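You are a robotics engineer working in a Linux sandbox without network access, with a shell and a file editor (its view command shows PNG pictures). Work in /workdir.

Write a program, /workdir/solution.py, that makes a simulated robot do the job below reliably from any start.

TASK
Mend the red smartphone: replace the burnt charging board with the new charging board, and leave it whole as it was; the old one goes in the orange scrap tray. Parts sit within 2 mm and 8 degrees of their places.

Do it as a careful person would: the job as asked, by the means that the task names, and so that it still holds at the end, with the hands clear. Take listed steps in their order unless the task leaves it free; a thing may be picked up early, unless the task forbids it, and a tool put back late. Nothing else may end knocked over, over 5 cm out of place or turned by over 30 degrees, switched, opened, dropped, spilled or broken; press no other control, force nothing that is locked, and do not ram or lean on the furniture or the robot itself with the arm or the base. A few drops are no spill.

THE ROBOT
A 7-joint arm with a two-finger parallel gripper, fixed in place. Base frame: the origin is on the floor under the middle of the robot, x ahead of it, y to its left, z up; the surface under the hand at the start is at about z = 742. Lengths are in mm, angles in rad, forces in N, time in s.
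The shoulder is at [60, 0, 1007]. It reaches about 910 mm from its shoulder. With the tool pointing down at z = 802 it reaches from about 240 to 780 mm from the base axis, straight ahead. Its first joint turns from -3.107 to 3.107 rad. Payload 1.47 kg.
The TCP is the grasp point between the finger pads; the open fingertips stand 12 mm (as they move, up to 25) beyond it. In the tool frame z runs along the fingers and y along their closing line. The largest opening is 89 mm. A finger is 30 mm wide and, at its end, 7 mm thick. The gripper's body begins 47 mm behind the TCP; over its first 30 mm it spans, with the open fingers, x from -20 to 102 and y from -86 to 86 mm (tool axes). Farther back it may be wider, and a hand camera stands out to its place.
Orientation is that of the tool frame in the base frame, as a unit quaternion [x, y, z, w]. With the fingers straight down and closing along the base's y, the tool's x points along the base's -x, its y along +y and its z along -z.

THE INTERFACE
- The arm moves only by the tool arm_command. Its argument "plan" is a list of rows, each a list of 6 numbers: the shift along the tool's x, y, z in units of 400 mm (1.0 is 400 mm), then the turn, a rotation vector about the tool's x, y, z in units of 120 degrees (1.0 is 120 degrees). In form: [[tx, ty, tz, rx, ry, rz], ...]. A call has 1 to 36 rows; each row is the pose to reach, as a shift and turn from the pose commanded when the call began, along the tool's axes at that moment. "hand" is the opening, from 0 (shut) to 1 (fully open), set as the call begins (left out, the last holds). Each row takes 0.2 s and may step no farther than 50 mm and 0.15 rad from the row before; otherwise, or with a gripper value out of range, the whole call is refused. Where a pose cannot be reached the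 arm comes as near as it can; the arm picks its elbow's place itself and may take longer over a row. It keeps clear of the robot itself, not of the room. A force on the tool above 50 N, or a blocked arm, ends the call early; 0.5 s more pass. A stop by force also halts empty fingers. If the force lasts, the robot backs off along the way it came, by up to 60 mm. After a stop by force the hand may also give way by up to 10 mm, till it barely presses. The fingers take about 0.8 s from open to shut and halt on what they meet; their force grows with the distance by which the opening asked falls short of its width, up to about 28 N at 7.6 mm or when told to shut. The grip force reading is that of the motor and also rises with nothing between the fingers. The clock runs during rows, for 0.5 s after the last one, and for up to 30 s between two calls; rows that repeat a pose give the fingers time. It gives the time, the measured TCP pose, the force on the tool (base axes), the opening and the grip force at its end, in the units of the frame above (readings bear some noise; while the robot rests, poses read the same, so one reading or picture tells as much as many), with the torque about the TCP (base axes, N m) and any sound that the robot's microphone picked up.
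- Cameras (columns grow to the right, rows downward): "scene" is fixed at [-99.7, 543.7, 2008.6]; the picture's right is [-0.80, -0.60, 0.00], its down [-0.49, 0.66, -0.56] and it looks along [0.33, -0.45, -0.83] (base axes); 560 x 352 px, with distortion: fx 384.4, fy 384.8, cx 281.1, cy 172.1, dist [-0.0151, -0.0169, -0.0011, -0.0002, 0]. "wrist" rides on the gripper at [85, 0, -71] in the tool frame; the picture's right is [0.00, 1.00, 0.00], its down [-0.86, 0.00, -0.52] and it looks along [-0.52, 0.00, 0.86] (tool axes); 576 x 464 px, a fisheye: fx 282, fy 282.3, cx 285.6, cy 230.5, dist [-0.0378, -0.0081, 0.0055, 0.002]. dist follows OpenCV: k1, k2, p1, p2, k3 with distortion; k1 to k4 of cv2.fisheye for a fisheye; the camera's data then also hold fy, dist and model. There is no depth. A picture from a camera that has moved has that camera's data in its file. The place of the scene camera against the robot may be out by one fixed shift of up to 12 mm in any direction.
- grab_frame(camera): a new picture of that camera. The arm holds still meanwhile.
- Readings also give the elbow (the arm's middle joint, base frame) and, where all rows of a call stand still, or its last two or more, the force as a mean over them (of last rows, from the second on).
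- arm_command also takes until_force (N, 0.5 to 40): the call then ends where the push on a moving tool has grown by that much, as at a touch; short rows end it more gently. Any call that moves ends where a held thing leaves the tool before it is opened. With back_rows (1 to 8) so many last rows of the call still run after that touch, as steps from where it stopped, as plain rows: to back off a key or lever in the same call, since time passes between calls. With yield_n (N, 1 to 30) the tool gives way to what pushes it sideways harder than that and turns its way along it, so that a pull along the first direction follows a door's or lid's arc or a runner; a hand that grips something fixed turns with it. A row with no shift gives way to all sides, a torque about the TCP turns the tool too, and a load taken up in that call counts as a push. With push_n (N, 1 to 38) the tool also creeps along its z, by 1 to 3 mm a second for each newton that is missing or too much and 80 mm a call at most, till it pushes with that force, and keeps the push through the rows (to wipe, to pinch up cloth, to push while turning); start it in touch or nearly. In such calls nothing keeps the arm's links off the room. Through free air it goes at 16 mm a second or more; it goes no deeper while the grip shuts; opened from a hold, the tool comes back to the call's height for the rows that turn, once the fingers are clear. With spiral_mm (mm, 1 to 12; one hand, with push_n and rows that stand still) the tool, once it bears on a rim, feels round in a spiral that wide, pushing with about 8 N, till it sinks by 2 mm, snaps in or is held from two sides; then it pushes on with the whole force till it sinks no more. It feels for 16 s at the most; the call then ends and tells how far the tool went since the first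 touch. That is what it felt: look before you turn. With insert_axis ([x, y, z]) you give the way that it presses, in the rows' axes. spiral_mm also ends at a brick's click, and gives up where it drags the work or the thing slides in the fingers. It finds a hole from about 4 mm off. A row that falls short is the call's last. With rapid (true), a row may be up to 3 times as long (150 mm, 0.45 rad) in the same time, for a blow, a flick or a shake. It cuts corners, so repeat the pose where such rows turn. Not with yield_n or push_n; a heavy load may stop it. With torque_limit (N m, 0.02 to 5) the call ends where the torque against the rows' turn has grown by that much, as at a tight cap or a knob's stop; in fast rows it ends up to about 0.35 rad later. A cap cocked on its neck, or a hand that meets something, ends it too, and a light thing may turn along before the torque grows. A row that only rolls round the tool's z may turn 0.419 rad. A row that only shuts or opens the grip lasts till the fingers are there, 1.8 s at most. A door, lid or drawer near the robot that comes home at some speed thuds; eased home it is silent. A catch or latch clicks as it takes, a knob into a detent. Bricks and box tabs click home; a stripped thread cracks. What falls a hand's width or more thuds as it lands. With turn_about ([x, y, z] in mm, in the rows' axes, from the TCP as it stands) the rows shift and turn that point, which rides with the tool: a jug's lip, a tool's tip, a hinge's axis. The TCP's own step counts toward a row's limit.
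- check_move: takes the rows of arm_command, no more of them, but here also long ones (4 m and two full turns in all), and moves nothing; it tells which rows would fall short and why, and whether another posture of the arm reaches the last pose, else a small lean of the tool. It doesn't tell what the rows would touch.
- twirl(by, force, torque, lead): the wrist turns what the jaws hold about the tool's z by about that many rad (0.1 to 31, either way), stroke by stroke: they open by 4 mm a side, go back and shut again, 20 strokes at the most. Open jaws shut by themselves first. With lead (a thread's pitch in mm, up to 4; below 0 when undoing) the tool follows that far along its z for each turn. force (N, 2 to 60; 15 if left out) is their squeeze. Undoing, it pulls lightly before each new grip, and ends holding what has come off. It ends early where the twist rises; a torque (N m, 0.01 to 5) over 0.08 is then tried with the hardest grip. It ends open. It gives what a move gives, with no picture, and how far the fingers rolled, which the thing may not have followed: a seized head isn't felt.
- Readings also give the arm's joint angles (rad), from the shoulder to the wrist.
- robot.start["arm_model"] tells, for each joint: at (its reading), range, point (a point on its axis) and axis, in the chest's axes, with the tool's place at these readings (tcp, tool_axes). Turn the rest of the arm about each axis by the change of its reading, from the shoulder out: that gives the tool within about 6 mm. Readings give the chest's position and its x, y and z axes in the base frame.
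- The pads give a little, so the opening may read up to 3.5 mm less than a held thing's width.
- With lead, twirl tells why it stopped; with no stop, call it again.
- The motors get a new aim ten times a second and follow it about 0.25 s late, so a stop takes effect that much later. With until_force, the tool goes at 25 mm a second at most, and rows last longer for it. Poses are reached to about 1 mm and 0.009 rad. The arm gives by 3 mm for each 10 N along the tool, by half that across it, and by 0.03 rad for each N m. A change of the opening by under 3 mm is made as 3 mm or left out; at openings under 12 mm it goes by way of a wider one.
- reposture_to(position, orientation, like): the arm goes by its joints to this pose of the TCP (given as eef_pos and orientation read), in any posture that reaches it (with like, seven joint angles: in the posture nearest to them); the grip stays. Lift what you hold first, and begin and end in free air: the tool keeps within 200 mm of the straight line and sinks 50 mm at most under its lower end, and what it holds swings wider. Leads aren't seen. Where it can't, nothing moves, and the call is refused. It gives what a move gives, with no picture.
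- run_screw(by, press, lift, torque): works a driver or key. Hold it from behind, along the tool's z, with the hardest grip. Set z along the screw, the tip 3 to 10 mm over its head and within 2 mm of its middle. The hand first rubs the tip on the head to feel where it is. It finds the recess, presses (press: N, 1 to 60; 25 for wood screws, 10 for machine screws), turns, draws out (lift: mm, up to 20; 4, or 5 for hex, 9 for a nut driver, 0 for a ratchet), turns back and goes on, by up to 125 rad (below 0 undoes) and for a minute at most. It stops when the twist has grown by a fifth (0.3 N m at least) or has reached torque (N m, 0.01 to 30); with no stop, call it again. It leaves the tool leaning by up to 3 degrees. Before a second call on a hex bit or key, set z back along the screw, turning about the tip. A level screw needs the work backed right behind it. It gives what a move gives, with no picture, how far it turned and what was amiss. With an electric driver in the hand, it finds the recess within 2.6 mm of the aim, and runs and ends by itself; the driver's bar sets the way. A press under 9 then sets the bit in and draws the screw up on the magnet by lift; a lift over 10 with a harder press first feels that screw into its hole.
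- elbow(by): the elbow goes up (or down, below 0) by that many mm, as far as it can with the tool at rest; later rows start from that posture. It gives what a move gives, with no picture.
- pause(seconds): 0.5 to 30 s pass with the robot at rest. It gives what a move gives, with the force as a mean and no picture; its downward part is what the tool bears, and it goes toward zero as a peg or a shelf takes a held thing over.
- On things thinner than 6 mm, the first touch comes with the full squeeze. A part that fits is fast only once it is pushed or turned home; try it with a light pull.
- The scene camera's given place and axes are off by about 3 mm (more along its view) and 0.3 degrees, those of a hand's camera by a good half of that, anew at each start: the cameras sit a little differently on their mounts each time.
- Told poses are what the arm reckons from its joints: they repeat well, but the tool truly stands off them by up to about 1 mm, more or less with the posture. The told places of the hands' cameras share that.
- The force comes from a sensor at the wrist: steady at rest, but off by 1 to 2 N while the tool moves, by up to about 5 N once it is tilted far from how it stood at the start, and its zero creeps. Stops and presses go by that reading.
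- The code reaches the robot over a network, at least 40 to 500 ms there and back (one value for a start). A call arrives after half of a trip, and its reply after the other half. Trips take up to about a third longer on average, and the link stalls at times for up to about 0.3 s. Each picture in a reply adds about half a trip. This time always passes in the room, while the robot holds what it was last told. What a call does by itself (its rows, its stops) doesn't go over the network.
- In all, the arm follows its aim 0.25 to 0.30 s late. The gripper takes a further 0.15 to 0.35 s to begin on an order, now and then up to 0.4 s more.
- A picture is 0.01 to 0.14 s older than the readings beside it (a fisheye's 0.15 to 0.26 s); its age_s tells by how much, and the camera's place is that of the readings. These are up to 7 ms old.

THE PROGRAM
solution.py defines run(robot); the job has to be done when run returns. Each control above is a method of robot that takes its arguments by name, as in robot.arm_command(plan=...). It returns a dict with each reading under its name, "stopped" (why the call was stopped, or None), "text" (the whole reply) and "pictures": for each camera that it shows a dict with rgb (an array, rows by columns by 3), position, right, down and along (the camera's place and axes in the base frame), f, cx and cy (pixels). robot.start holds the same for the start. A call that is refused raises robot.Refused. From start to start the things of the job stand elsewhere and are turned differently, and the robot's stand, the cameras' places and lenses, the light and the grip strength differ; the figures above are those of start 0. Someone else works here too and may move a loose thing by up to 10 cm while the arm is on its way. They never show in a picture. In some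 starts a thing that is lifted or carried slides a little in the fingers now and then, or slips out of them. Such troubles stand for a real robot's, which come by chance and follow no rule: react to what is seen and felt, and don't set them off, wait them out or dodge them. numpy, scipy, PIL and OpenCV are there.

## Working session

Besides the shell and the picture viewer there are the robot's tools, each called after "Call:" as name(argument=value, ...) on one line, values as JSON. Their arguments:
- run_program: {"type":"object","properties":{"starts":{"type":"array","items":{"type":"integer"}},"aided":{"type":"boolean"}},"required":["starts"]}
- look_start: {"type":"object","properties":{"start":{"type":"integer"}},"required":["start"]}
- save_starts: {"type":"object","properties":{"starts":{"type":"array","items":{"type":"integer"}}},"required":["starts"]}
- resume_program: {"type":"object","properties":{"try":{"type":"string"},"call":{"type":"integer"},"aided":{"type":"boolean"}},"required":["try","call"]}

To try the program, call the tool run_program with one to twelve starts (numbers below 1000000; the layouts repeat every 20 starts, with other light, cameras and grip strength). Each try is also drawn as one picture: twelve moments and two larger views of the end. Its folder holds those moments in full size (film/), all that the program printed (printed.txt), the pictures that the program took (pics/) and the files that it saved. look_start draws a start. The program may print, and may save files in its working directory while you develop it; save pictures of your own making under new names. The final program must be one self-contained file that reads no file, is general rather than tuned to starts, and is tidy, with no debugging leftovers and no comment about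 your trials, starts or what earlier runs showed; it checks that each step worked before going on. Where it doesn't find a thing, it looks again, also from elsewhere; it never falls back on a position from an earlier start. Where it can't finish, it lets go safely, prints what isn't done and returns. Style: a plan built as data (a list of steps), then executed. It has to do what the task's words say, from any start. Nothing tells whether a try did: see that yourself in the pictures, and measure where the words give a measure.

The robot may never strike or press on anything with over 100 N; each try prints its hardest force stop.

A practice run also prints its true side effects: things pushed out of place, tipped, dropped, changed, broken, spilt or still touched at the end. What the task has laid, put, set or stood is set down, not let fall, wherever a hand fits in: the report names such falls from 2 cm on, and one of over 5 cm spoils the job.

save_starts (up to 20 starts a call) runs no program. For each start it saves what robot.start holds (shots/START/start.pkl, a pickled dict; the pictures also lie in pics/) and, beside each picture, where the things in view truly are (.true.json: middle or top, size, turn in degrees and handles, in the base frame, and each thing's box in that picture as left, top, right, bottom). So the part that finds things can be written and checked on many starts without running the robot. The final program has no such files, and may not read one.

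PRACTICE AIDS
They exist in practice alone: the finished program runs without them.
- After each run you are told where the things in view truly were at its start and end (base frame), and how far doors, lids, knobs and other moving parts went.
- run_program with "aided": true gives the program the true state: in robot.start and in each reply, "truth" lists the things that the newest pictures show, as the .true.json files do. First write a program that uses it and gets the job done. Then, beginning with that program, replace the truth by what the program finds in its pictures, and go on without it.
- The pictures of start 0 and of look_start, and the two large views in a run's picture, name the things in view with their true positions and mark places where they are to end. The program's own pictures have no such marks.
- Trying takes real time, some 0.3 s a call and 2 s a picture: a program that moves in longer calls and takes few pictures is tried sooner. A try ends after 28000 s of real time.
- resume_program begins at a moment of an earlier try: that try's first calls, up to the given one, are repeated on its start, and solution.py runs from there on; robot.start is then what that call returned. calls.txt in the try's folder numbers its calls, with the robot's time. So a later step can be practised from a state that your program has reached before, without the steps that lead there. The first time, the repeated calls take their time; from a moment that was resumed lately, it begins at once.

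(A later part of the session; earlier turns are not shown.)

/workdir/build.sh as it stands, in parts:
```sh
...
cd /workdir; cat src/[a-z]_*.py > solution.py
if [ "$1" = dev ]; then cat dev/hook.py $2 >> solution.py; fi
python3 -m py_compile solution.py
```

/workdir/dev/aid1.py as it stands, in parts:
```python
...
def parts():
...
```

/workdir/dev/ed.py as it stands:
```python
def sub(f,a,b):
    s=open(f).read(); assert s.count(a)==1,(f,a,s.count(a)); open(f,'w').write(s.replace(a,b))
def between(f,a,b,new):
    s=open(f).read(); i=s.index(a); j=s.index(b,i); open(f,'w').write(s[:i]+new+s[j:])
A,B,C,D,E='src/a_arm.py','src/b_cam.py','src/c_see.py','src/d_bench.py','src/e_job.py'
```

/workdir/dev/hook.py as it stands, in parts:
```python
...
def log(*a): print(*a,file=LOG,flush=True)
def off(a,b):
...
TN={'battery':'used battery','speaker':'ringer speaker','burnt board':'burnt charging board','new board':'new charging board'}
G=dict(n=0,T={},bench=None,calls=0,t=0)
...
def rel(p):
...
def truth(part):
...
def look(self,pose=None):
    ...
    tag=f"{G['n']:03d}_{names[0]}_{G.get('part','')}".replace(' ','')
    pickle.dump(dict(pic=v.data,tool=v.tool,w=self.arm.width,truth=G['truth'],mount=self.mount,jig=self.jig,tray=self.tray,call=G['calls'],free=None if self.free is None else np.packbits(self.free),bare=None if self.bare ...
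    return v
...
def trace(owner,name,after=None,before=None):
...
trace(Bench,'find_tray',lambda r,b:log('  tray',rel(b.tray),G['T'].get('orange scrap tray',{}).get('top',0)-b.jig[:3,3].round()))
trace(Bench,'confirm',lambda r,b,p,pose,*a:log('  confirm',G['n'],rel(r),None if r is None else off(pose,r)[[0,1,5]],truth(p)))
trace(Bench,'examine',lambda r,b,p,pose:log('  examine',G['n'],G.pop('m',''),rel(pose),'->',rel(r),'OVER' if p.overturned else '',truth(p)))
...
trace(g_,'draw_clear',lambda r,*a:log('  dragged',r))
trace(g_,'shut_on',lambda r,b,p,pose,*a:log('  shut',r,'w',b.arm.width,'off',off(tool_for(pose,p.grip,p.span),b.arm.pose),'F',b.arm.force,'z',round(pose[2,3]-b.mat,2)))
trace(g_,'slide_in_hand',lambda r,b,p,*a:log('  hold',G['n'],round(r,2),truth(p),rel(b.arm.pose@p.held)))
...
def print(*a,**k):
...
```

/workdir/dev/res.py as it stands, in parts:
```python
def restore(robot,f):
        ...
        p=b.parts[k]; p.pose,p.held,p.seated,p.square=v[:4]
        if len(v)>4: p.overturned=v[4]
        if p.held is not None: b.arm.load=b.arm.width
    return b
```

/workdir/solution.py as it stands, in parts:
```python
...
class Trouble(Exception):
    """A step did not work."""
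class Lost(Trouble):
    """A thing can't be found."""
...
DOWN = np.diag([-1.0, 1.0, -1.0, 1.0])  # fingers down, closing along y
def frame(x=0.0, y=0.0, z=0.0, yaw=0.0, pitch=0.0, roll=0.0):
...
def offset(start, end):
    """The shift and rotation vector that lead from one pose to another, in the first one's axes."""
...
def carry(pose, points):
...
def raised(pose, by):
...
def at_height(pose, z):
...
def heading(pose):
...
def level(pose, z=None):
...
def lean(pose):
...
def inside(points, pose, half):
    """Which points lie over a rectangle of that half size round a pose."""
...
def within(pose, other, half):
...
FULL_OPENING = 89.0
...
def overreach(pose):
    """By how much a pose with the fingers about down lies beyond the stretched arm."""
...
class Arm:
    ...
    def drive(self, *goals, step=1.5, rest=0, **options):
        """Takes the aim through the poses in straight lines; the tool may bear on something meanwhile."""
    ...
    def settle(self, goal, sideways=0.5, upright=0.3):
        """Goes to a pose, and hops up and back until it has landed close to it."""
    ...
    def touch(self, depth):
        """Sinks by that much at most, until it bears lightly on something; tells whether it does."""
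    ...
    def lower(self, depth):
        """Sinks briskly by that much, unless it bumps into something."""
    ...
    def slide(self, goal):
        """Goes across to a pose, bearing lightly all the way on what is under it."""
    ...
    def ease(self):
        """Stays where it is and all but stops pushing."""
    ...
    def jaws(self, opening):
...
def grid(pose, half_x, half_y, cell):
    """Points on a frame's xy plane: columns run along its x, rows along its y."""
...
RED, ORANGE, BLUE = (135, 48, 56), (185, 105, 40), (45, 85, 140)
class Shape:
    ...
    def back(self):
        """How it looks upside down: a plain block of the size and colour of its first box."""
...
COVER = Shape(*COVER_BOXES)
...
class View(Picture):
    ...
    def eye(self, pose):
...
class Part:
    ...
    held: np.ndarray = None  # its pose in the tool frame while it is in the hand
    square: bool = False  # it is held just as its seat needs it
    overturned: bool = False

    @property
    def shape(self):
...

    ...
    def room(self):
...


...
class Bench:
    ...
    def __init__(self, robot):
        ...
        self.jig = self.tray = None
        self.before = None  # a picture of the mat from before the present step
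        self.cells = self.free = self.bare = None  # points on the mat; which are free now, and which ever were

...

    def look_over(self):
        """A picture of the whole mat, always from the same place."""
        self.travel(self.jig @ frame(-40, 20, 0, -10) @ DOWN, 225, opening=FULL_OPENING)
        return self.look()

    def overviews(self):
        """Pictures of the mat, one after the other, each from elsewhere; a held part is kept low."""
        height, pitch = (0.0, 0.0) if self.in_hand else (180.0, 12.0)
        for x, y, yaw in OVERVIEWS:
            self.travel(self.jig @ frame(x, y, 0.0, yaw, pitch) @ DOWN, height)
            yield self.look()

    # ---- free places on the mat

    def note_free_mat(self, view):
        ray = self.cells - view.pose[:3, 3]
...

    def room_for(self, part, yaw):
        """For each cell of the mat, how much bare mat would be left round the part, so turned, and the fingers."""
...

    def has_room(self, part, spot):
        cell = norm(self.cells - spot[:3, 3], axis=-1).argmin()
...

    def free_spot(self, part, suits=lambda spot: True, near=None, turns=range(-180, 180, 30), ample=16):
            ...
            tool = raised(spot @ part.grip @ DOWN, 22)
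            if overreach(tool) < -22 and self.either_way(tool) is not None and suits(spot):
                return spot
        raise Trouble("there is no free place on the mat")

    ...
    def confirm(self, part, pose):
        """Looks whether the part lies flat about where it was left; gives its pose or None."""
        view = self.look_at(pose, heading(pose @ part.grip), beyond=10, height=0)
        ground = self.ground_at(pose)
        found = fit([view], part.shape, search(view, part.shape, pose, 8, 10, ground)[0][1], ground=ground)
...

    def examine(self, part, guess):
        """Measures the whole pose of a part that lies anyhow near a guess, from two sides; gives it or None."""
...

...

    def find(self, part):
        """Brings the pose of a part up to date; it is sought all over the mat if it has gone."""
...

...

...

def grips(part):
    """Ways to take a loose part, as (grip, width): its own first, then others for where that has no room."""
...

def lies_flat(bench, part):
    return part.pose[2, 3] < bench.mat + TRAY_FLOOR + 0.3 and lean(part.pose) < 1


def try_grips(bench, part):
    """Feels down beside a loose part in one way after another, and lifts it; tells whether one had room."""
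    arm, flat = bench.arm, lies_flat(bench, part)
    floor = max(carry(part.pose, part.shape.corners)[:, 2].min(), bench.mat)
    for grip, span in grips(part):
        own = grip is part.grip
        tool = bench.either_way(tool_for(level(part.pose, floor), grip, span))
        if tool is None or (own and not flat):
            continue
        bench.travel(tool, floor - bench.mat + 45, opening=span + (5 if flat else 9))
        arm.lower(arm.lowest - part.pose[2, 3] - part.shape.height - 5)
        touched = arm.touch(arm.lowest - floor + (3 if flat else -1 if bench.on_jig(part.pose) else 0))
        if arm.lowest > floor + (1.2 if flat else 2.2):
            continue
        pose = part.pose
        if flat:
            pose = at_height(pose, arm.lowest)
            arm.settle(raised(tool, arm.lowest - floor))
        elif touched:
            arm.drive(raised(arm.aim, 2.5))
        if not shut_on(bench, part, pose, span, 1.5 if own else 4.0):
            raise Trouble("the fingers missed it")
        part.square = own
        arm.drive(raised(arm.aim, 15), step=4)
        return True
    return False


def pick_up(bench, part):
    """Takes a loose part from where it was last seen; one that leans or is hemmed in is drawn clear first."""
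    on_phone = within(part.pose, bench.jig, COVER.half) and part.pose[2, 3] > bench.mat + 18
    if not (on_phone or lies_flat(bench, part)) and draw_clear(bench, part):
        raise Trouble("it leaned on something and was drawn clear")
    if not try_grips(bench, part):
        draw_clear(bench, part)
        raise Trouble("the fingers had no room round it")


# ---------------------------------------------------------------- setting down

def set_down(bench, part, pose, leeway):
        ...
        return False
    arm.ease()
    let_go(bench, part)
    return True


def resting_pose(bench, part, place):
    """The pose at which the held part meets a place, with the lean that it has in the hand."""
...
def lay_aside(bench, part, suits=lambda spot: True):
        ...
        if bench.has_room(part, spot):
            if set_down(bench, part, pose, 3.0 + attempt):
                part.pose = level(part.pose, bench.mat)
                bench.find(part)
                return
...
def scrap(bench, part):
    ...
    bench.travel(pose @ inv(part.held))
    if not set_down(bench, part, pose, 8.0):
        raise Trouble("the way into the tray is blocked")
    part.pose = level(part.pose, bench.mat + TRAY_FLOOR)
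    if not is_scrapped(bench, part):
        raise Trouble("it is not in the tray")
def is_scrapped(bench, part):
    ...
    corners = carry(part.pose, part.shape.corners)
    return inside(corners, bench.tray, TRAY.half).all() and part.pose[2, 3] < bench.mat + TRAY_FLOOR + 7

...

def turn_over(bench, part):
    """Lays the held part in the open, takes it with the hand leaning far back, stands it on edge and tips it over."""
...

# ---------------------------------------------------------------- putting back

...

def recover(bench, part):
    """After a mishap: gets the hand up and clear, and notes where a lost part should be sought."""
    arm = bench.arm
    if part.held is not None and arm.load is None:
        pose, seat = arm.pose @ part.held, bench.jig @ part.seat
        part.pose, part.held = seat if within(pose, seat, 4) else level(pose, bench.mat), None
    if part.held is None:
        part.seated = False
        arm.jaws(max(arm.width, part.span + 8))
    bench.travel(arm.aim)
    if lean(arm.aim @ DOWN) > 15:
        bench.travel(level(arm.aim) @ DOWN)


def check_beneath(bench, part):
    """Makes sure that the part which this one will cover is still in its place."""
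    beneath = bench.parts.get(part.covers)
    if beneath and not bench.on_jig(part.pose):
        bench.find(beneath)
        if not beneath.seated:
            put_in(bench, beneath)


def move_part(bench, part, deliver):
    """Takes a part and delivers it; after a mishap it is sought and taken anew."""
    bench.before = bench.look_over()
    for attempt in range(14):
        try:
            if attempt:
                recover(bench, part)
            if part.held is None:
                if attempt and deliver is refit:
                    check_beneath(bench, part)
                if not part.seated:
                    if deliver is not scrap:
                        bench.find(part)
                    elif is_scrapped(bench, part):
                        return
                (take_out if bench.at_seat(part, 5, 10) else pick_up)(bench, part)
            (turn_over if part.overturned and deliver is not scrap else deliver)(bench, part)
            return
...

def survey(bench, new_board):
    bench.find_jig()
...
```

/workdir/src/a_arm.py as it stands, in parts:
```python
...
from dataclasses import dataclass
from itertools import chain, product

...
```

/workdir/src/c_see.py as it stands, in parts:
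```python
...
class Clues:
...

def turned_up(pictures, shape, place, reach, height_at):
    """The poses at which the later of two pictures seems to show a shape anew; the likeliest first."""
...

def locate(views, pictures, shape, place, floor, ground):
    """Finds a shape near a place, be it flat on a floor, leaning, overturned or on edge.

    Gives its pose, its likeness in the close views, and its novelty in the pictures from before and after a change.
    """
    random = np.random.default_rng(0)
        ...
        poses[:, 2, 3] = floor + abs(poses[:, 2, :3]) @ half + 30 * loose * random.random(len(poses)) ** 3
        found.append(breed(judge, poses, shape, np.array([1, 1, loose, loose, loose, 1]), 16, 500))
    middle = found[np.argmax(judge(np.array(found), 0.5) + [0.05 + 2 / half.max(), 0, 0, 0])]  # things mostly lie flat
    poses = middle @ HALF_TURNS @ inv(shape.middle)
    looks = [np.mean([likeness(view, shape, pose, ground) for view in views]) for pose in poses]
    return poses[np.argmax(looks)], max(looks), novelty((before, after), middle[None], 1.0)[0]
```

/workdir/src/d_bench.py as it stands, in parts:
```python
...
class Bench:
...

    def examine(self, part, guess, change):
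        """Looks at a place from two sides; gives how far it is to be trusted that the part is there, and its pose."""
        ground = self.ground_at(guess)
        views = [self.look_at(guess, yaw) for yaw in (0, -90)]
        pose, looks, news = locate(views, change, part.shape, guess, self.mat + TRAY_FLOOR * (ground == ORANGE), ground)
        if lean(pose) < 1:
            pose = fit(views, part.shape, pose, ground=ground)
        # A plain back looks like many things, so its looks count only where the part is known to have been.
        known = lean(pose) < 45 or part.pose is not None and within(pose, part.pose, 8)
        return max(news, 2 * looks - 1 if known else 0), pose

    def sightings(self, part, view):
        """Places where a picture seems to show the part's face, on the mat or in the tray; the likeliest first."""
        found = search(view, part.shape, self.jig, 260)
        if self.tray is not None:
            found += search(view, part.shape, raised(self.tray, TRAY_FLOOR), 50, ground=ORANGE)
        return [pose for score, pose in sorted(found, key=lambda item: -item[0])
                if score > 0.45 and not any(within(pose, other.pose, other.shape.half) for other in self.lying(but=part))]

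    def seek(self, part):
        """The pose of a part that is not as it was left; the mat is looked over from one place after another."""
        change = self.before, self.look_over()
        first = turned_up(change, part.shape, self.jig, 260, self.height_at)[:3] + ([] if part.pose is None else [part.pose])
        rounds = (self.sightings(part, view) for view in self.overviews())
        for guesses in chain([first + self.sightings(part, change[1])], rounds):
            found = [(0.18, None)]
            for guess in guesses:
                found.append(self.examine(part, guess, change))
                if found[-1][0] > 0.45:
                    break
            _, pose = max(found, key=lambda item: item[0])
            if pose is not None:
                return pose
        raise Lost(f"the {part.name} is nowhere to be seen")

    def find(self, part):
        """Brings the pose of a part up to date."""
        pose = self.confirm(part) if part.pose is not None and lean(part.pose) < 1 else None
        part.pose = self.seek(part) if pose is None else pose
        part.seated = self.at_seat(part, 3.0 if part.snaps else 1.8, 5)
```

```bash
cd /workdir && python3 - <<'EOF'
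exec(open('dev/ed.py').read())
# --- seeing
between(C,"def turned_up(","def locate(",'''def turned_up(pictures, shape, place, height_at):
    """Some (novelty, pose) at which the later of two pictures of the mat seems to show a shape anew."""
    random = np.random.default_rng(0)
    before, after = change = [Clues(view, shape, place, 260) for view in pictures]
    difference = norm(after.image - before.image, axis=2) * after.shown
    points = after.points[difference > 0.06 + 2 * np.median(difference)]
    if len(points) < 20:
        return []
    points = random.choice(points, 10000)
    rays = points - after.eye
    points += rays * ((height_at(points) - points[:, 2]) / rays[:, 2])[:, None]
    poses = scatter(points, random.choice(LIES, len(points), p=[0.7, 0.15, 0.15]), 0.1)
    judge = partial(novelty, change)
    merits, found = judge(poses, 0.6 * np.sqrt(shape.half.max())), []
    while len(found) < 8 and len(poses):
        near = norm(poses[:, :2, 3] - poses[merits.argmax(), :2, 3], axis=1) < shape.half.max() + 5
        found.append(breed(judge, poses[near][np.argsort(-merits[near])[:100]], shape, [1, 1, 0, 1, 1, 1], 8, 150))
        poses, merits = poses[~near], merits[~near]
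    return list(zip(judge(np.array(found), 1.0), found))


''')
sub(A,"from itertools import","from functools import partial\nfrom itertools import")
sub(C,"np.array([1, 1, loose, loose, loose, 1]), 16, 500)","[1, 1, loose, loose, loose, 1], 16, 500)")
sub(C,'''    """Finds a shape near a place, be it flat on a floor, leaning, overturned or on edge.

    Gives its pose, its likeness in the close views, and its novelty in the pictures from before and after a change.
    """''','''    """Finds a shape near a place, be it flat on a floor, leaning, overturned or on edge.

    Gives its pose, its merit and likeness in the close views, and its novelty in two pictures from before and after.
    """''')
between(C,"    middle = found[np.argmax","    poses = middle @",'''    merits = judge(np.array(found), 0.5)
    middle = found[np.argmax(merits + [0.05 + 2 / half.max(), 0, 0, 0])]  # things mostly lie flat
''')
sub(C,"return poses[np.argmax(looks)], max(looks),","return poses[np.argmax(looks)], merits.max(), max(looks),")

# --- bench
sub(D,"        self.before = None  # a picture of the mat from before the present step\n","")
sub(D,'''    square: bool = False  # it is held just as its seat needs it
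''','''    square: bool = False  # it is held just as its seat needs it
    before: View = None  # a picture of the mat from before it was last taken
''')
between(D,"    def look_over(self):","    # ---- free places",'''    def look_over(self):
        """A picture of the whole mat, always from the same place."""
        self.travel(self.jig @ frame(-40, 20, 0, -10) @ DOWN, 225, opening=FULL_OPENING)
        return self.look()

    def overviews(self):
        """Pictures of the mat, one after the other, each from elsewhere; a held part is kept low."""
        height, pitch = (0.0, 0.0) if self.in_hand else (180.0, 12.0)
        if not self.in_hand:
            yield self.look_over()
        for x, y, yaw in OVERVIEWS:
            self.travel(self.jig @ frame(x, y, 0.0, yaw, pitch) @ DOWN, height)
            yield self.look()

''')
between(D,"    def room_for(self","    def has_room(",'''    def open_mat(self, part):
        """Which cells of the mat are free, or taken by nothing but this part."""
        hidden = part.held is None and inside(self.cells, part.pose, part.shape.half + 12)
        free = cv2.medianBlur(np.uint8(self.free | (self.bare & hidden)), 3)
        for other in self.lying(but=part):
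            free[inside(self.cells, other.pose, other.shape.half)] = 0
        return free

    def room_for(self, part, yaw):
        """For each cell of the mat, how much bare mat would be left round the part, so turned, and the fingers."""
        free = self.open_mat(part)
        for other in self.parts.values():
            place = other.spot if other.seated else other.pose
            if other is not part and place is not None:
                free[inside(self.cells, place, other.room)] = 0
        reach = norm(part.room)
        kernel = inside(grid(np.eye(4), reach, reach, MAP_CELL), frame(yaw=yaw - heading(self.jig)), part.room)
        return cv2.distanceTransform(cv2.erode(free, np.uint8(kernel), borderValue=0), cv2.DIST_L2, 5) * MAP_CELL

''')
sub(D,'''            if overreach(tool) < -22 and self.either_way(tool) is not None and suits(spot):
''','''            if overreach(tool) < -22 and self.either_way(frame(6, -6) @ tool) is not None and suits(spot):
''')
sub(D,'''        view = self.look_at(pose, heading(pose @ part.grip), beyond=10, height=0)
''','''        tool = self.either_way(raised(pose @ part.grip @ DOWN, 22))
        view = self.look_at(pose, 0.0 if tool is None else heading(tool), beyond=10, height=0)
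''')
between(D,"    def examine(","    def find(",'''    def examine(self, part, guess, change):
        """Looks at a place from two sides; gives how far it is to be trusted that the part is there, and its pose."""
        ground = self.ground_at(guess)
        floor = self.mat + (TRAY_FLOOR if ground == ORANGE else 0.0)
        views = [self.look_at(guess, yaw) for yaw in (0, -90)]
        pose, merit, looks, news = locate(views, change, part.shape, guess, floor, ground)
        # A plain back looks like many things, so its looks count only where the part is known to have been.
        known = lean(pose) < 45 or (part.pose is not None and within(pose, part.pose, 8))
        trust = merit + 0.3 * looks if news > 0.12 or (known and looks > 0.6) else 0.0
        return trust, fit(views, part.shape, pose, ground=ground) if lean(pose) < 1 else pose

    def sightings(self, part, view):
        """Some (likeness, pose) at which a picture seems to show the part's face, on the mat or in the tray."""
        found = search(view, part.shape, self.jig, 260)
        if self.tray is not None:
            found += search(view, part.shape, raised(self.tray, TRAY_FLOOR), 50, ground=ORANGE)
        return [(score, pose) for score, pose in found
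                if score > 0.45 and not any(within(pose, other.pose, other.shape.half) for other in self.lying(part))]

    def seek(self, part):
        """The pose of a part that is not as it was left; the mat is looked over from one place after another."""
        change = None
        for view in self.overviews():
            guesses = self.sightings(part, view)
            if change is None:
                change = part.before or view, view
                guesses += turned_up(change, part.shape, self.jig, self.height_at)
            if part.pose is not None:
                guesses = [(score - 0.001 * norm(offset(pose, part.pose)[:3]), pose) for score, pose in guesses]
                guesses += [(0.3, part.pose)] * (view is change[1])
            seen = []
            for score, guess in sorted(guesses, key=lambda item: -item[0])[:5]:
                if score > 0.05 and not any(within(guess, pose, 6) or trust > 0.95 for trust, pose in seen):
                    seen.append(self.examine(part, guess, change))
            trust, pose = max(seen, key=lambda item: item[0], default=(0.0, None))
            if trust > 0.5:
                return pose
        raise Lost(f"the {part.name} is nowhere to be seen")

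''')
sub(A,"from itertools import chain, product","from itertools import product")

# --- job
between(E,"def grips(part):","# ---------------------------------------------------------------- setting down",'''def lies_flat(bench, part):
    return part.pose[2, 3] < bench.mat + TRAY_FLOOR + 0.3 and lean(part.pose) < 1


def body_points(part):
    size = np.r_[(part.shape.high[0] - part.shape.low[0])[:2], part.shape.height]
    return carry(part.pose @ part.shape.middle, CUBE * size / 2), size


def any_grips(bench, part):
    """Ways to take a part from above however it lies, as (fingertips' pose, width, depth); the best first."""
    (body, size), taken, ways = body_points(part), 1 - bench.open_mat(part), []
    for (x, y, rise), span in zip(part.pose[:3, :3].T, size):
        slope = np.degrees(np.arcsin(np.clip(rise, -1, 1)))
        middle = frame(*body.mean(axis=0), np.degrees(np.arctan2(-x, y)), roll=np.clip(slope, -15, 15))
        along, _, up = carry(inv(middle), body).T
        for shift in range(-45, 46, 9):
            if abs(slope) < 30 and span < FULL_OPENING - 12 and abs(shift) < along.max() + 5:
                between = up[abs(along - shift) < 13]
                tips = middle @ frame(shift, 0, between.min())
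                under_fingers = inside(bench.cells, tips, (16, span / 2 + 12)) & ~inside(bench.cells, tips, (17, span / 2 + 3))
                cost = 0.3 * taken[under_fingers].sum() + abs(slope) + 0.5 * abs(shift) + 5 * (abs(span - part.span) > 1)
                ways.append((cost, tips, span, np.ptp(between)))
    return [way[1:] for way in sorted(ways, key=lambda way: way[0])[:6]]


def feel_down(bench, part, tool, opening, depth):
    """Lowers the open fingers round a part to that depth below a pose at most; tells whether they touched something."""
    arm, top = bench.arm, carry(part.pose, part.shape.corners)[:, 2].max()
    bench.travel(tool, top - bench.mat + 35, opening=opening)
    arm.lower(arm.lowest - top - 5)
    return arm.touch(arm.aim[2, 3] - tool[2, 3] + depth)


def take_squarely(bench, part):
    """Takes a part that lies flat in the grip that its seat needs; tells whether the fingers had room."""
    arm, tool = bench.arm, bench.either_way(tool_for(part.pose, part.grip, part.span))
    if tool is None:
        return False
    feel_down(bench, part, tool, part.span + 5, part.grip[2, 3] + 3)
    rise = arm.lowest - part.pose[2, 3]
    if rise > 1.2:
        return False
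    arm.settle(raised(tool, rise))
    if not shut_on(bench, part, raised(part.pose, rise), part.span):
        raise Trouble("the fingers missed it")
    return True


def take_anyhow(bench, part):
    """Tries one grip after another, until the fingers get deep enough; tells whether they did."""
    arm = bench.arm
    for tips, span, depth in any_grips(bench, part):
        tool = bench.either_way(tool_for(tips, np.eye(4), span))
        if tool is None:
            continue
        on_phone = within(tips, bench.jig, COVER.half + 5) and tips[2, 3] > bench.mat + 20
        touched = feel_down(bench, part, tool, span + 9, -0.7 if on_phone else 2.5)
        if arm.pose[2, 3] - tool[2, 3] < depth / 2:
            if touched:
                arm.drive(raised(arm.pose, 0.8))
            if not shut_on(bench, part, part.pose, span, 5.0):
                raise Trouble("the fingers missed it")
            return True
    return False


def draw_clear(bench, part):
    """Slides a part a little way into the open, under the tips of the shut fingers."""
    arm, (body, _), taken = bench.arm, body_points(part), 1 - bench.open_mat(part)
    middle = frame(*body.mean(axis=0))

    def crowding(shift):
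        return sum(taken[inside(bench.cells, frame(*shift * share) @ part.pose, part.shape.half + 8)].sum()
                   for share in (0.3, 0.6, 1.0))

    shift = min((22 * np.array([np.cos(turn), np.sin(turn)]) for turn in np.arange(16) * np.pi / 8), key=crowding)
    if bench.in_tray(middle):
        shift = offset(middle, bench.tray)[:2]
    for turn in (0, 45, -45, 90):
        # Only the trailing end of the fingertips bears on the part, so that they keep off what it lies against.
        tips = middle @ frame(yaw=np.degrees(np.arctan2(shift[1], shift[0])) + turn) @ frame(11 + 0.15 * part.shape.half.min())
        top = body[inside(body, tips, (16, 8)), 2].max()
        tool = bench.either_way(tool_for(at_height(tips, top), np.eye(4), 0))
        if tool is not None and feel_down(bench, part, tool, 0, 5) and arm.lowest < top + 4:
            arm.slide(frame(*shift) @ arm.aim)
            part.pose = frame(*shift) @ part.pose
            return


def pick_up(bench, part):
    """Takes a loose part from where it was last seen; where the fingers have no room, it is drawn clear instead."""
    square = lies_flat(bench, part) and take_squarely(bench, part)
    if not (square or take_anyhow(bench, part)):
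        draw_clear(bench, part)
        raise Trouble("the fingers had no room round it")
    part.square = square
    bench.arm.drive(raised(bench.arm.aim, 15), step=4)
    if not square:
        bench.travel(level(bench.arm.aim) @ DOWN)


''')
sub(E,'''            if set_down(bench, part, pose, 3.0 + attempt):
                part.pose = level(part.pose, bench.mat)
''','''            if set_down(bench, part, pose, 5.0 + 3 * attempt):
''')
sub(E,'''    arm.ease()
    let_go(bench, part)
    return True
''','''    arm.ease()
    let_go(bench, part)
    if lean(part.pose) < 45:
        part.pose = level(part.pose, bench.mat + (TRAY_FLOOR if bench.in_tray(pose) else 0.0))
    return True
''')
sub(E,'''    part.pose = level(part.pose, bench.mat + TRAY_FLOOR)
    if not is_scrapped''','''    if not is_scrapped''')
sub(E,"    if not set_down(bench, part, pose, 8.0):","    if not set_down(bench, part, pose, 10.0):")
sub(E,'''and part.pose[2, 3] < bench.mat + TRAY_FLOOR + 7''','''and corners[:, 2].mean() < bench.mat + TRAY_FLOOR + 10''')
between(E,"def turn_over(","# ---------------------------------------------------------------- putting back",'''def stand_on_edge(bench, part):
    """Takes an overturned part with the hand leaning far back, and sets it down with the hand leaning forward."""
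    arm = bench.arm
    way, take, stand = swing(part, level(part.pose, bench.mat))
    bench.travel(way @ DOWN, opening=part.span + 8)
    bench.travel(take)
    arm.lower(arm.lowest - bench.mat - 10)
    if not arm.touch(14) or arm.lowest > bench.mat + 1.5:
        raise Trouble("the leaning hand has no room")
    arm.settle(raised(take, arm.lowest - bench.mat + 0.2))
    if not shut_on(bench, part, part.pose, part.span):
        raise Trouble("the fingers missed it")
    bench.travel(way @ DOWN)
    bench.travel(way @ frame(yaw=180) @ DOWN)
    bench.travel(stand)
    arm.touch(arm.lowest - bench.mat + 3)
    arm.ease()
    let_go(bench, part)


def tip_over(bench, part):
    """Pushes a part that stands on edge over onto its back."""
    arm, body, (x, y, _) = bench.arm, body_points(part)[0], part.pose[:3, 2]
    facing = frame(*body.mean(axis=0)[:2], bench.mat + np.ptp(body[:, 2]) - 5, np.degrees(np.arctan2(y, x)))
    tool = bench.either_way(tool_for(facing @ frame(26), np.eye(4), 0))
    if tool is not None:
        bench.travel(tool, opening=0)
        arm.lower(arm.aim[2, 3] - tool[2, 3])
        arm.drive(facing @ frame(-26) @ inv(facing) @ tool, step=3, until_force=5)
        part.pose = level(facing @ frame(-12), bench.mat)


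def turn_over(bench, part):
    """Lays the held part in the open and brings its face up; it has to be taken anew after that."""
    lay_aside(bench, part, lambda spot: can_swing(bench, part, spot))
    if lean(part.pose) > 135:
        stand_on_edge(bench, part)
    if lean(part.pose) > 45:
        tip_over(bench, part)
    raise Trouble("it lay the wrong way up")


''')
between(E,"def recover(","def survey(",'''def recover(bench, part):
    """After a mishap: gets the hand up and clear, and notes where a lost part should be sought."""
    arm = bench.arm
    if part.held is not None and arm.load is None:
        pose, seat = arm.pose @ part.held, bench.jig @ part.seat
        part.pose, part.held = seat if within(pose, seat, 4) else level(pose, bench.mat), None
    if part.held is None:
        part.seated = False
        arm.jaws(arm.width + 8)
    bench.travel(arm.aim)
    if lean(arm.aim @ DOWN) > 10:
        bench.travel(level(arm.aim) @ DOWN)


def check_beneath(bench, part):
    """Makes sure that the part which this one will cover is still in its place."""
    beneath = bench.parts.get(part.covers)
    if beneath and not bench.on_jig(part.pose):
        bench.find(beneath)
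        if not beneath.seated:
            put_in(bench, beneath)
            bench.find(part)


def move_part(bench, part, deliver):
    """Takes a part and delivers it; after a mishap it is sought and taken anew."""
    part.before = bench.look_over()
    for attempt in range(14):
        try:
            if attempt:
                recover(bench, part)
            if part.held is None:
                if deliver is scrap and not part.seated and is_scrapped(bench, part):
                    return
                if deliver is not scrap and not part.seated:
                    bench.find(part)
                if attempt and deliver is refit:
                    check_beneath(bench, part)
                (take_out if bench.at_seat(part, 5, 10) else pick_up)(bench, part)
            face_up = lean(bench.arm.aim @ part.held) < 45
            (deliver if face_up or deliver is scrap else turn_over)(bench, part)
            if deliver is scrap or lean(part.pose) < 45:
                return
        except Lost:
            raise
        except Trouble as trouble:
            print(f"The {part.name}: {trouble}.")
    raise Trouble(f"the {part.name} could not be moved")


''')
s=open('dev/hook.py').read()
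s=s.replace("(p.pose,p.held,p.seated,p.square,p.overturned)","(p.pose,p.held,p.seated,p.square)")
i=s.index("trace(Bench,'confirm'"); j=s.index("trace(g_,'shut_on'")
s=s[:i]+'''trace(Bench,'confirm',lambda r,b,p:log('  confirm',G['n'],rel(r),None if r is None else off(p.pose,r)[[0,1,5]],truth(p)))
trace(Bench,'examine',lambda r,b,p,pose,c:log('  examine',G['n'],int(100*r[0]),G.pop('m',''),rel(pose)[:3],'->',rel(r[1]@p.shape.middle),truth(p)))
trace(g_,'locate',lambda r,*a:G.update(m=[int(100*x) for x in r[1:]]))
trace(g_,'draw_clear',lambda r,b,p:log('  dragged',rel(p.pose)[:2]))
trace(g_,'feel_down',lambda r,b,p,t,o,d:log('  felt',int(o),rel(t@DOWN)[[0,1,3,4]],int(r),int(10*(b.arm.pose[2,3]-t[2,3]))))
trace(g_,'stand_on_edge',lambda r,b,p:log('  stood')); trace(g_,'tip_over',lambda r,b,p:log('  tipped'))
'''+s[j:]
open('dev/hook.py','w').write(s)
s=open('dev/res.py').read().replace("        if len(v)>4: p.overturned=v[4]\n",""); open('dev/res.py','w').write(s)
EOF
cat > dev/assist.py <<'EOF'


# ---- practice only: notes where the search went wrong, and goes on with the truth
def seek_assisted(self,part):
    n=G['n']+1
    if part.pose is None: return _seek0(self,part)
    ov=self.overviews; self.overviews=lambda:iter([self.look_over()])
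    try: pose=_seek0(self,part)
    except Lost: pose=None
    finally: del self.overviews
    t=G['T'][TN.get(part.name,part.name)]; c=np.array(t['centre'],float); c[2]+=self.mat-742
    log('  CASE',n,part.name,truth(part))
    if pose is None or norm(carry(pose,(0,0,part.shape.height/2))-c)>5 or abs(lean(pose)-t['tilt'])>25:
        log('  WRONG',rel(pose)); v=self.look_over()
        if pose is None or norm(carry(pose,(0,0,part.shape.height/2))-c)>8: pose=self.examine(part,frame(*c),(part.before,v))[1]
    return pose
_seek0=Bench.seek; Bench.seek=seek_assisted
EOF
cat > dev/ev.sh <<'EOF'
#!/bin/sh
# events of a run: drops and what followed
for d in runs/$1*; do echo "## $d $(tail -1 $d/log.txt)"; grep -E '^==|DROP|PRINT|WRONG|examine|dragged|stood|tipped|felt|shut False|50 N|blocked|left the' $d/log.txt | grep -v 'forced drop' | sed -E 's/ +/ /g; s/\[ /[/g; s/([0-9])\.[0-9]*([] ])/\1\2/g; s/\.0$//; s/ call [0-9]+ t .*//; s/PRINT The [a-z ]*: /> /; s/stopped in row.*(50 N|blocked|left the).*/\1/; s/ examine ([0-9]+) ([0-9]+) (\[[^]]*\]) ?\[[^]]*\] ->/ ex\1 \2 \3/; s/the fingers had no room round it/noroom/; s/it lay the wrong way up/wrongway/; s/it has to be taken anew/anew/; s/ \]/]/g; s/,//g; s/truth/T/; s/ felt ([0-9]+) \[[^]]*\] [01] / f\1:/; s/DROP at .*/DROP/; s/PRINT The phone.*/OK/' | awk '/^==/{h=$0;next} /^ f[0-9]/{if(h)next} {if(h){printf "\n%s",h;h=""} if($0~/^ ex/)printf "\n"; printf "%s",$0}' | cut -c1-190; echo; done
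EOF
(cat dev/drop.py dev/assist.py; echo "SEED=1; RATE={'battery cover':.5,'bottom cover':.7,'battery':.7,'speaker':.7,'burnt board':.7,'new board':.7}") > dev/x.py; ./build.sh dev dev/x.py; python3 -m pyflakes solution.py 2>/dev/null | head
```

```text
(no output)
```

Call:
run_program(starts=[120,123,137,138], aided=true)

```text
start 120: the program ran to its end; ended at 866 s after 480 calls; force stops 0; side effects: none; picture: runs/034_start120/film.png
truly, at the start (base frame, mm): new charging board middle [354.0, 255.0, 744.0], turned -58.0 degrees; battery cover middle [470.0, 400.0, 769.0], turned -90.0 degrees; orange scrap tray top [337.0, 382.0, 746.0], turned 83.0 degrees; scrap tray middle [337.0, 382.0, 752.0], turned 83.0 degrees; red plug middle [300.0, 144.0, 748.0], turned 0.0 degrees; yellow plug middle [348.0, 144.0, 748.0], turned 0.0 degrees; black plug middle [396.0, 144.0, 748.0], turned 0.0 degrees; white plug middle [444.0, 142.0, 746.0], turned 0.0 degrees
truly, at the end (base frame, mm): battery cover middle [470.0, 400.0, 769.0], turned -90.0 degrees; burnt charging board middle [338.0, 383.0, 748.0], turned -96.0 degrees; orange scrap tray top [338.0, 382.0, 746.0], turned 83.0 degrees; scrap tray middle [338.0, 382.0, 752.0], turned 83.0 degrees; yellow plug middle [348.0, 144.0, 748.0], turned 0.0 degrees; black plug middle [396.0, 144.0, 748.0], turned 0.0 degrees; red plug middle [300.0, 144.0, 748.0], turned 0.0 degrees; white plug middle [444.0, 142.0, 746.0], turned 0.0 degrees; leaflet middle [756.0, 433.0, 873.0], turned -87.0 degrees
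The battery cover: forced drop.
The battery: forced drop.
The burnt board: forced drop.
The new board: forced drop.
The new board: the fingers had no room round it.
The speaker: forced drop.
The battery: forced drop.
The battery: it has to be taken anew.
The bottom cover: forced drop.
The phone is whole again with the new charging board, and the burnt one lies in the scrap tray.

start 123: the program ran to its end; ended at 1417 s after 588 calls; force stops 2, the hardest at 50 N; side effects: none; picture: runs/034_start123/film.png
truly, at the start (base frame, mm): new charging board middle [594.0, 182.0, 744.0], turned -122.0 degrees; battery cover middle [520.0, 300.0, 769.0], turned -90.0 degrees; orange scrap tray top [415.0, 182.0, 746.0], turned -90.0 degrees; scrap tray middle [415.0, 182.0, 752.0], turned -90.0 degrees
truly, at the end (base frame, mm): new charging board middle [470.0, 300.0, 768.0], turned -90.0 degrees; used battery middle [413.0, 430.0, 744.0], turned -90.0 degrees; ringer speaker middle [494.0, 309.0, 767.0], turned -110.0 degrees; bottom cover middle [509.0, 193.0, 744.0], turned -105.0 degrees; battery cover middle [382.0, 314.0, 746.0], turned -180.0 degrees; burnt charging board middle [413.0, 177.0, 748.0], turned -92.0 degrees; orange scrap tray top [414.0, 176.0, 746.0], turned -92.0 degrees; scrap tray middle [414.0, 176.0, 752.0], turned -92.0 degrees; white plug middle [494.0, 42.0, 746.0], turned 0.0 degrees; black plug middle [446.0, 44.0, 748.0], turned 0.0 degrees; yellow plug middle [398.0, 44.0, 748.0], turned 0.0 degrees; red plug middle [350.0, 44.0, 748.0], turned 0.0 degrees; leaflet middle [828.0, 334.0, 873.0], turned -82.0 degrees
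The bottom cover: forced drop.
The bottom cover: the fingers missed it.
The speaker: forced drop.
The burnt board: forced drop.
The new board: forced drop.
The new board: it has to be taken anew.
The speaker: forced drop.
The speaker: the fingers missed it.
The speaker: the arm was stopped by something in its way.
The speaker: the fingers missed it.
The speaker: the fingers missed it.
The speaker: the fingers missed it.
The speaker: the fingers had no room round it.
The speaker: the arm was stopped by something in its way.
The speaker: the fingers missed it.
The speaker: the fingers missed it.
The speaker: the fingers missed it.
The speaker: the fingers missed it.
The speaker: the fingers missed it.
The speaker: the fingers missed it.
Stopped, since the speaker could not be moved. Not done: put in: speaker; put in: battery; put in: bottom cover; put in: battery cover; throw out: burnt board.

start 137: the program ran to its end; ended at 714 s after 262 calls; force stops 0; side effects: none; picture: runs/034_start137/film.png
truly, at the start (base frame, mm): new charging board middle [561.0, 146.0, 744.0], turned -99.0 degrees; battery cover middle [520.0, 300.0, 769.0], turned -90.0 degrees; orange scrap tray top [419.0, 191.0, 746.0], turned -80.0 degrees; black plug middle [446.0, 44.0, 748.0], turned 0.0 degrees; yellow plug middle [398.0, 44.0, 748.0], turned 0.0 degrees; white plug middle [494.0, 42.0, 746.0], turned 0.0 degrees; red plug middle [350.0, 44.0, 748.0], turned 0.0 degrees; scrap tray middle [419.0, 191.0, 752.0], turned -80.0 degrees
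truly, at the end (base frame, mm): new charging board middle [561.0, 146.0, 744.0], turned -99.0 degrees; used battery middle [508.0, 300.0, 768.0], turned -90.0 degrees; bottom cover middle [473.0, 300.0, 769.0], turned -90.0 degrees; battery cover middle [443.0, 324.0, 761.0], turned 140.0 degrees; orange scrap tray top [419.0, 191.0, 746.0], turned -80.0 degrees; scrap tray middle [419.0, 191.0, 752.0], turned -80.0 degrees; black plug middle [446.0, 44.0, 748.0], turned 0.0 degrees; white plug middle [494.0, 42.0, 746.0], turned 0.0 degrees; red plug middle [350.0, 44.0, 748.0], turned 0.0 degrees; leaflet middle [831.0, 307.0, 873.0], turned -99.0 degrees
The battery cover: forced drop.
The battery cover: the fingers missed it.
The battery cover: the fingers missed it.
The battery cover: the fingers missed it.
The battery cover: the fingers missed it.
The battery cover: the fingers had no room round it.
The battery cover: the fingers missed it.
The battery cover: the fingers missed it.
The battery cover: the fingers missed it.
The battery cover: the fingers missed it.
The battery cover: the fingers had no room round it.
The battery cover: the fingers had no room round it.
The battery cover: the fingers missed it.
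The battery cover: the fingers missed it.
Stopped, since the battery cover could not be moved. Not done: take off: battery cover; keep room for: battery; take off: bottom cover; take off: battery; take off: speaker; throw out: burnt board; put in: new board; put in: speaker; put in: battery; put in: bottom cover; put in: battery cover; throw out: burnt board.

start 138: the program ran to its end; ended at 1804 s after 649 calls; force stops 0; side effects: none; picture: runs/034_start138/film.png
truly, at the start (base frame, mm): new charging board middle [530.0, 311.0, 744.0], turned -113.0 degrees; battery cover middle [470.0, 450.0, 769.0], turned -90.0 degrees; orange scrap tray top [365.0, 332.0, 746.0], turned -90.0 degrees; scrap tray middle [365.0, 332.0, 752.0], turned -90.0 degrees; red plug middle [300.0, 194.0, 748.0], turned 0.0 degrees; yellow plug middle [348.0, 194.0, 748.0], turned 0.0 degrees; black plug middle [396.0, 194.0, 748.0], turned 0.0 degrees
truly, at the end (base frame, mm): new charging board middle [530.0, 311.0, 744.0], turned -113.0 degrees; used battery middle [344.0, 519.0, 744.0], turned -90.0 degrees; ringer speaker middle [431.0, 522.0, 751.0], turned 101.0 degrees; bottom cover middle [331.0, 436.0, 744.0], turned -90.0 degrees; battery cover middle [340.0, 608.0, 746.0], turned -90.0 degrees; burnt charging board middle [420.0, 450.0, 768.0], turned -90.0 degrees; orange scrap tray top [365.0, 332.0, 746.0], turned -90.0 degrees; scrap tray middle [365.0, 332.0, 752.0], turned -90.0 degrees; leaflet middle [728.0, 584.0, 873.0], turned -89.0 degrees; white plug middle [444.0, 192.0, 746.0], turned 0.0 degrees; black plug middle [396.0, 194.0, 748.0], turned 0.0 degrees; yellow plug middle [348.0, 194.0, 748.0], turned 0.0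 degrees; red plug middle [300.0, 194.0, 748.0], turned 0.0 degrees
The battery cover: forced drop.
The battery cover: the fingers had no room round it.
The battery cover: the fingers had no room round it.
The battery cover: the fingers had no room round it.
The battery cover: the fingers had no room round it.
The battery cover: the fingers had no room round it.
The battery cover: the fingers had no room round it.
The bottom cover: forced drop.
The battery: forced drop.
The battery: it slipped out of the fingers.
The speaker: it slipped out of the fingers.
The speaker: the fingers missed it.
The speaker: forced drop.
The speaker: the fingers missed it.
The speaker: the fingers had no room round it.
The speaker: the fingers missed it.
The speaker: it slipped out of the fingers.
The speaker: it lay the wrong way up.
The speaker: it lay the wrong way up.
The speaker: there is no free place on the mat.
The speaker: there is no free place on the mat.
The speaker: there is no free place on the mat.
The speaker: there is no free place on the mat.
The speaker: there is no free place on the mat.
Stopped, since the speaker could not be moved. Not done: take off: speaker; throw out: burnt board; put in: new board; put in: speaker; put in: battery; put in: bottom cover; put in: battery cover; throw out: burnt board.
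```

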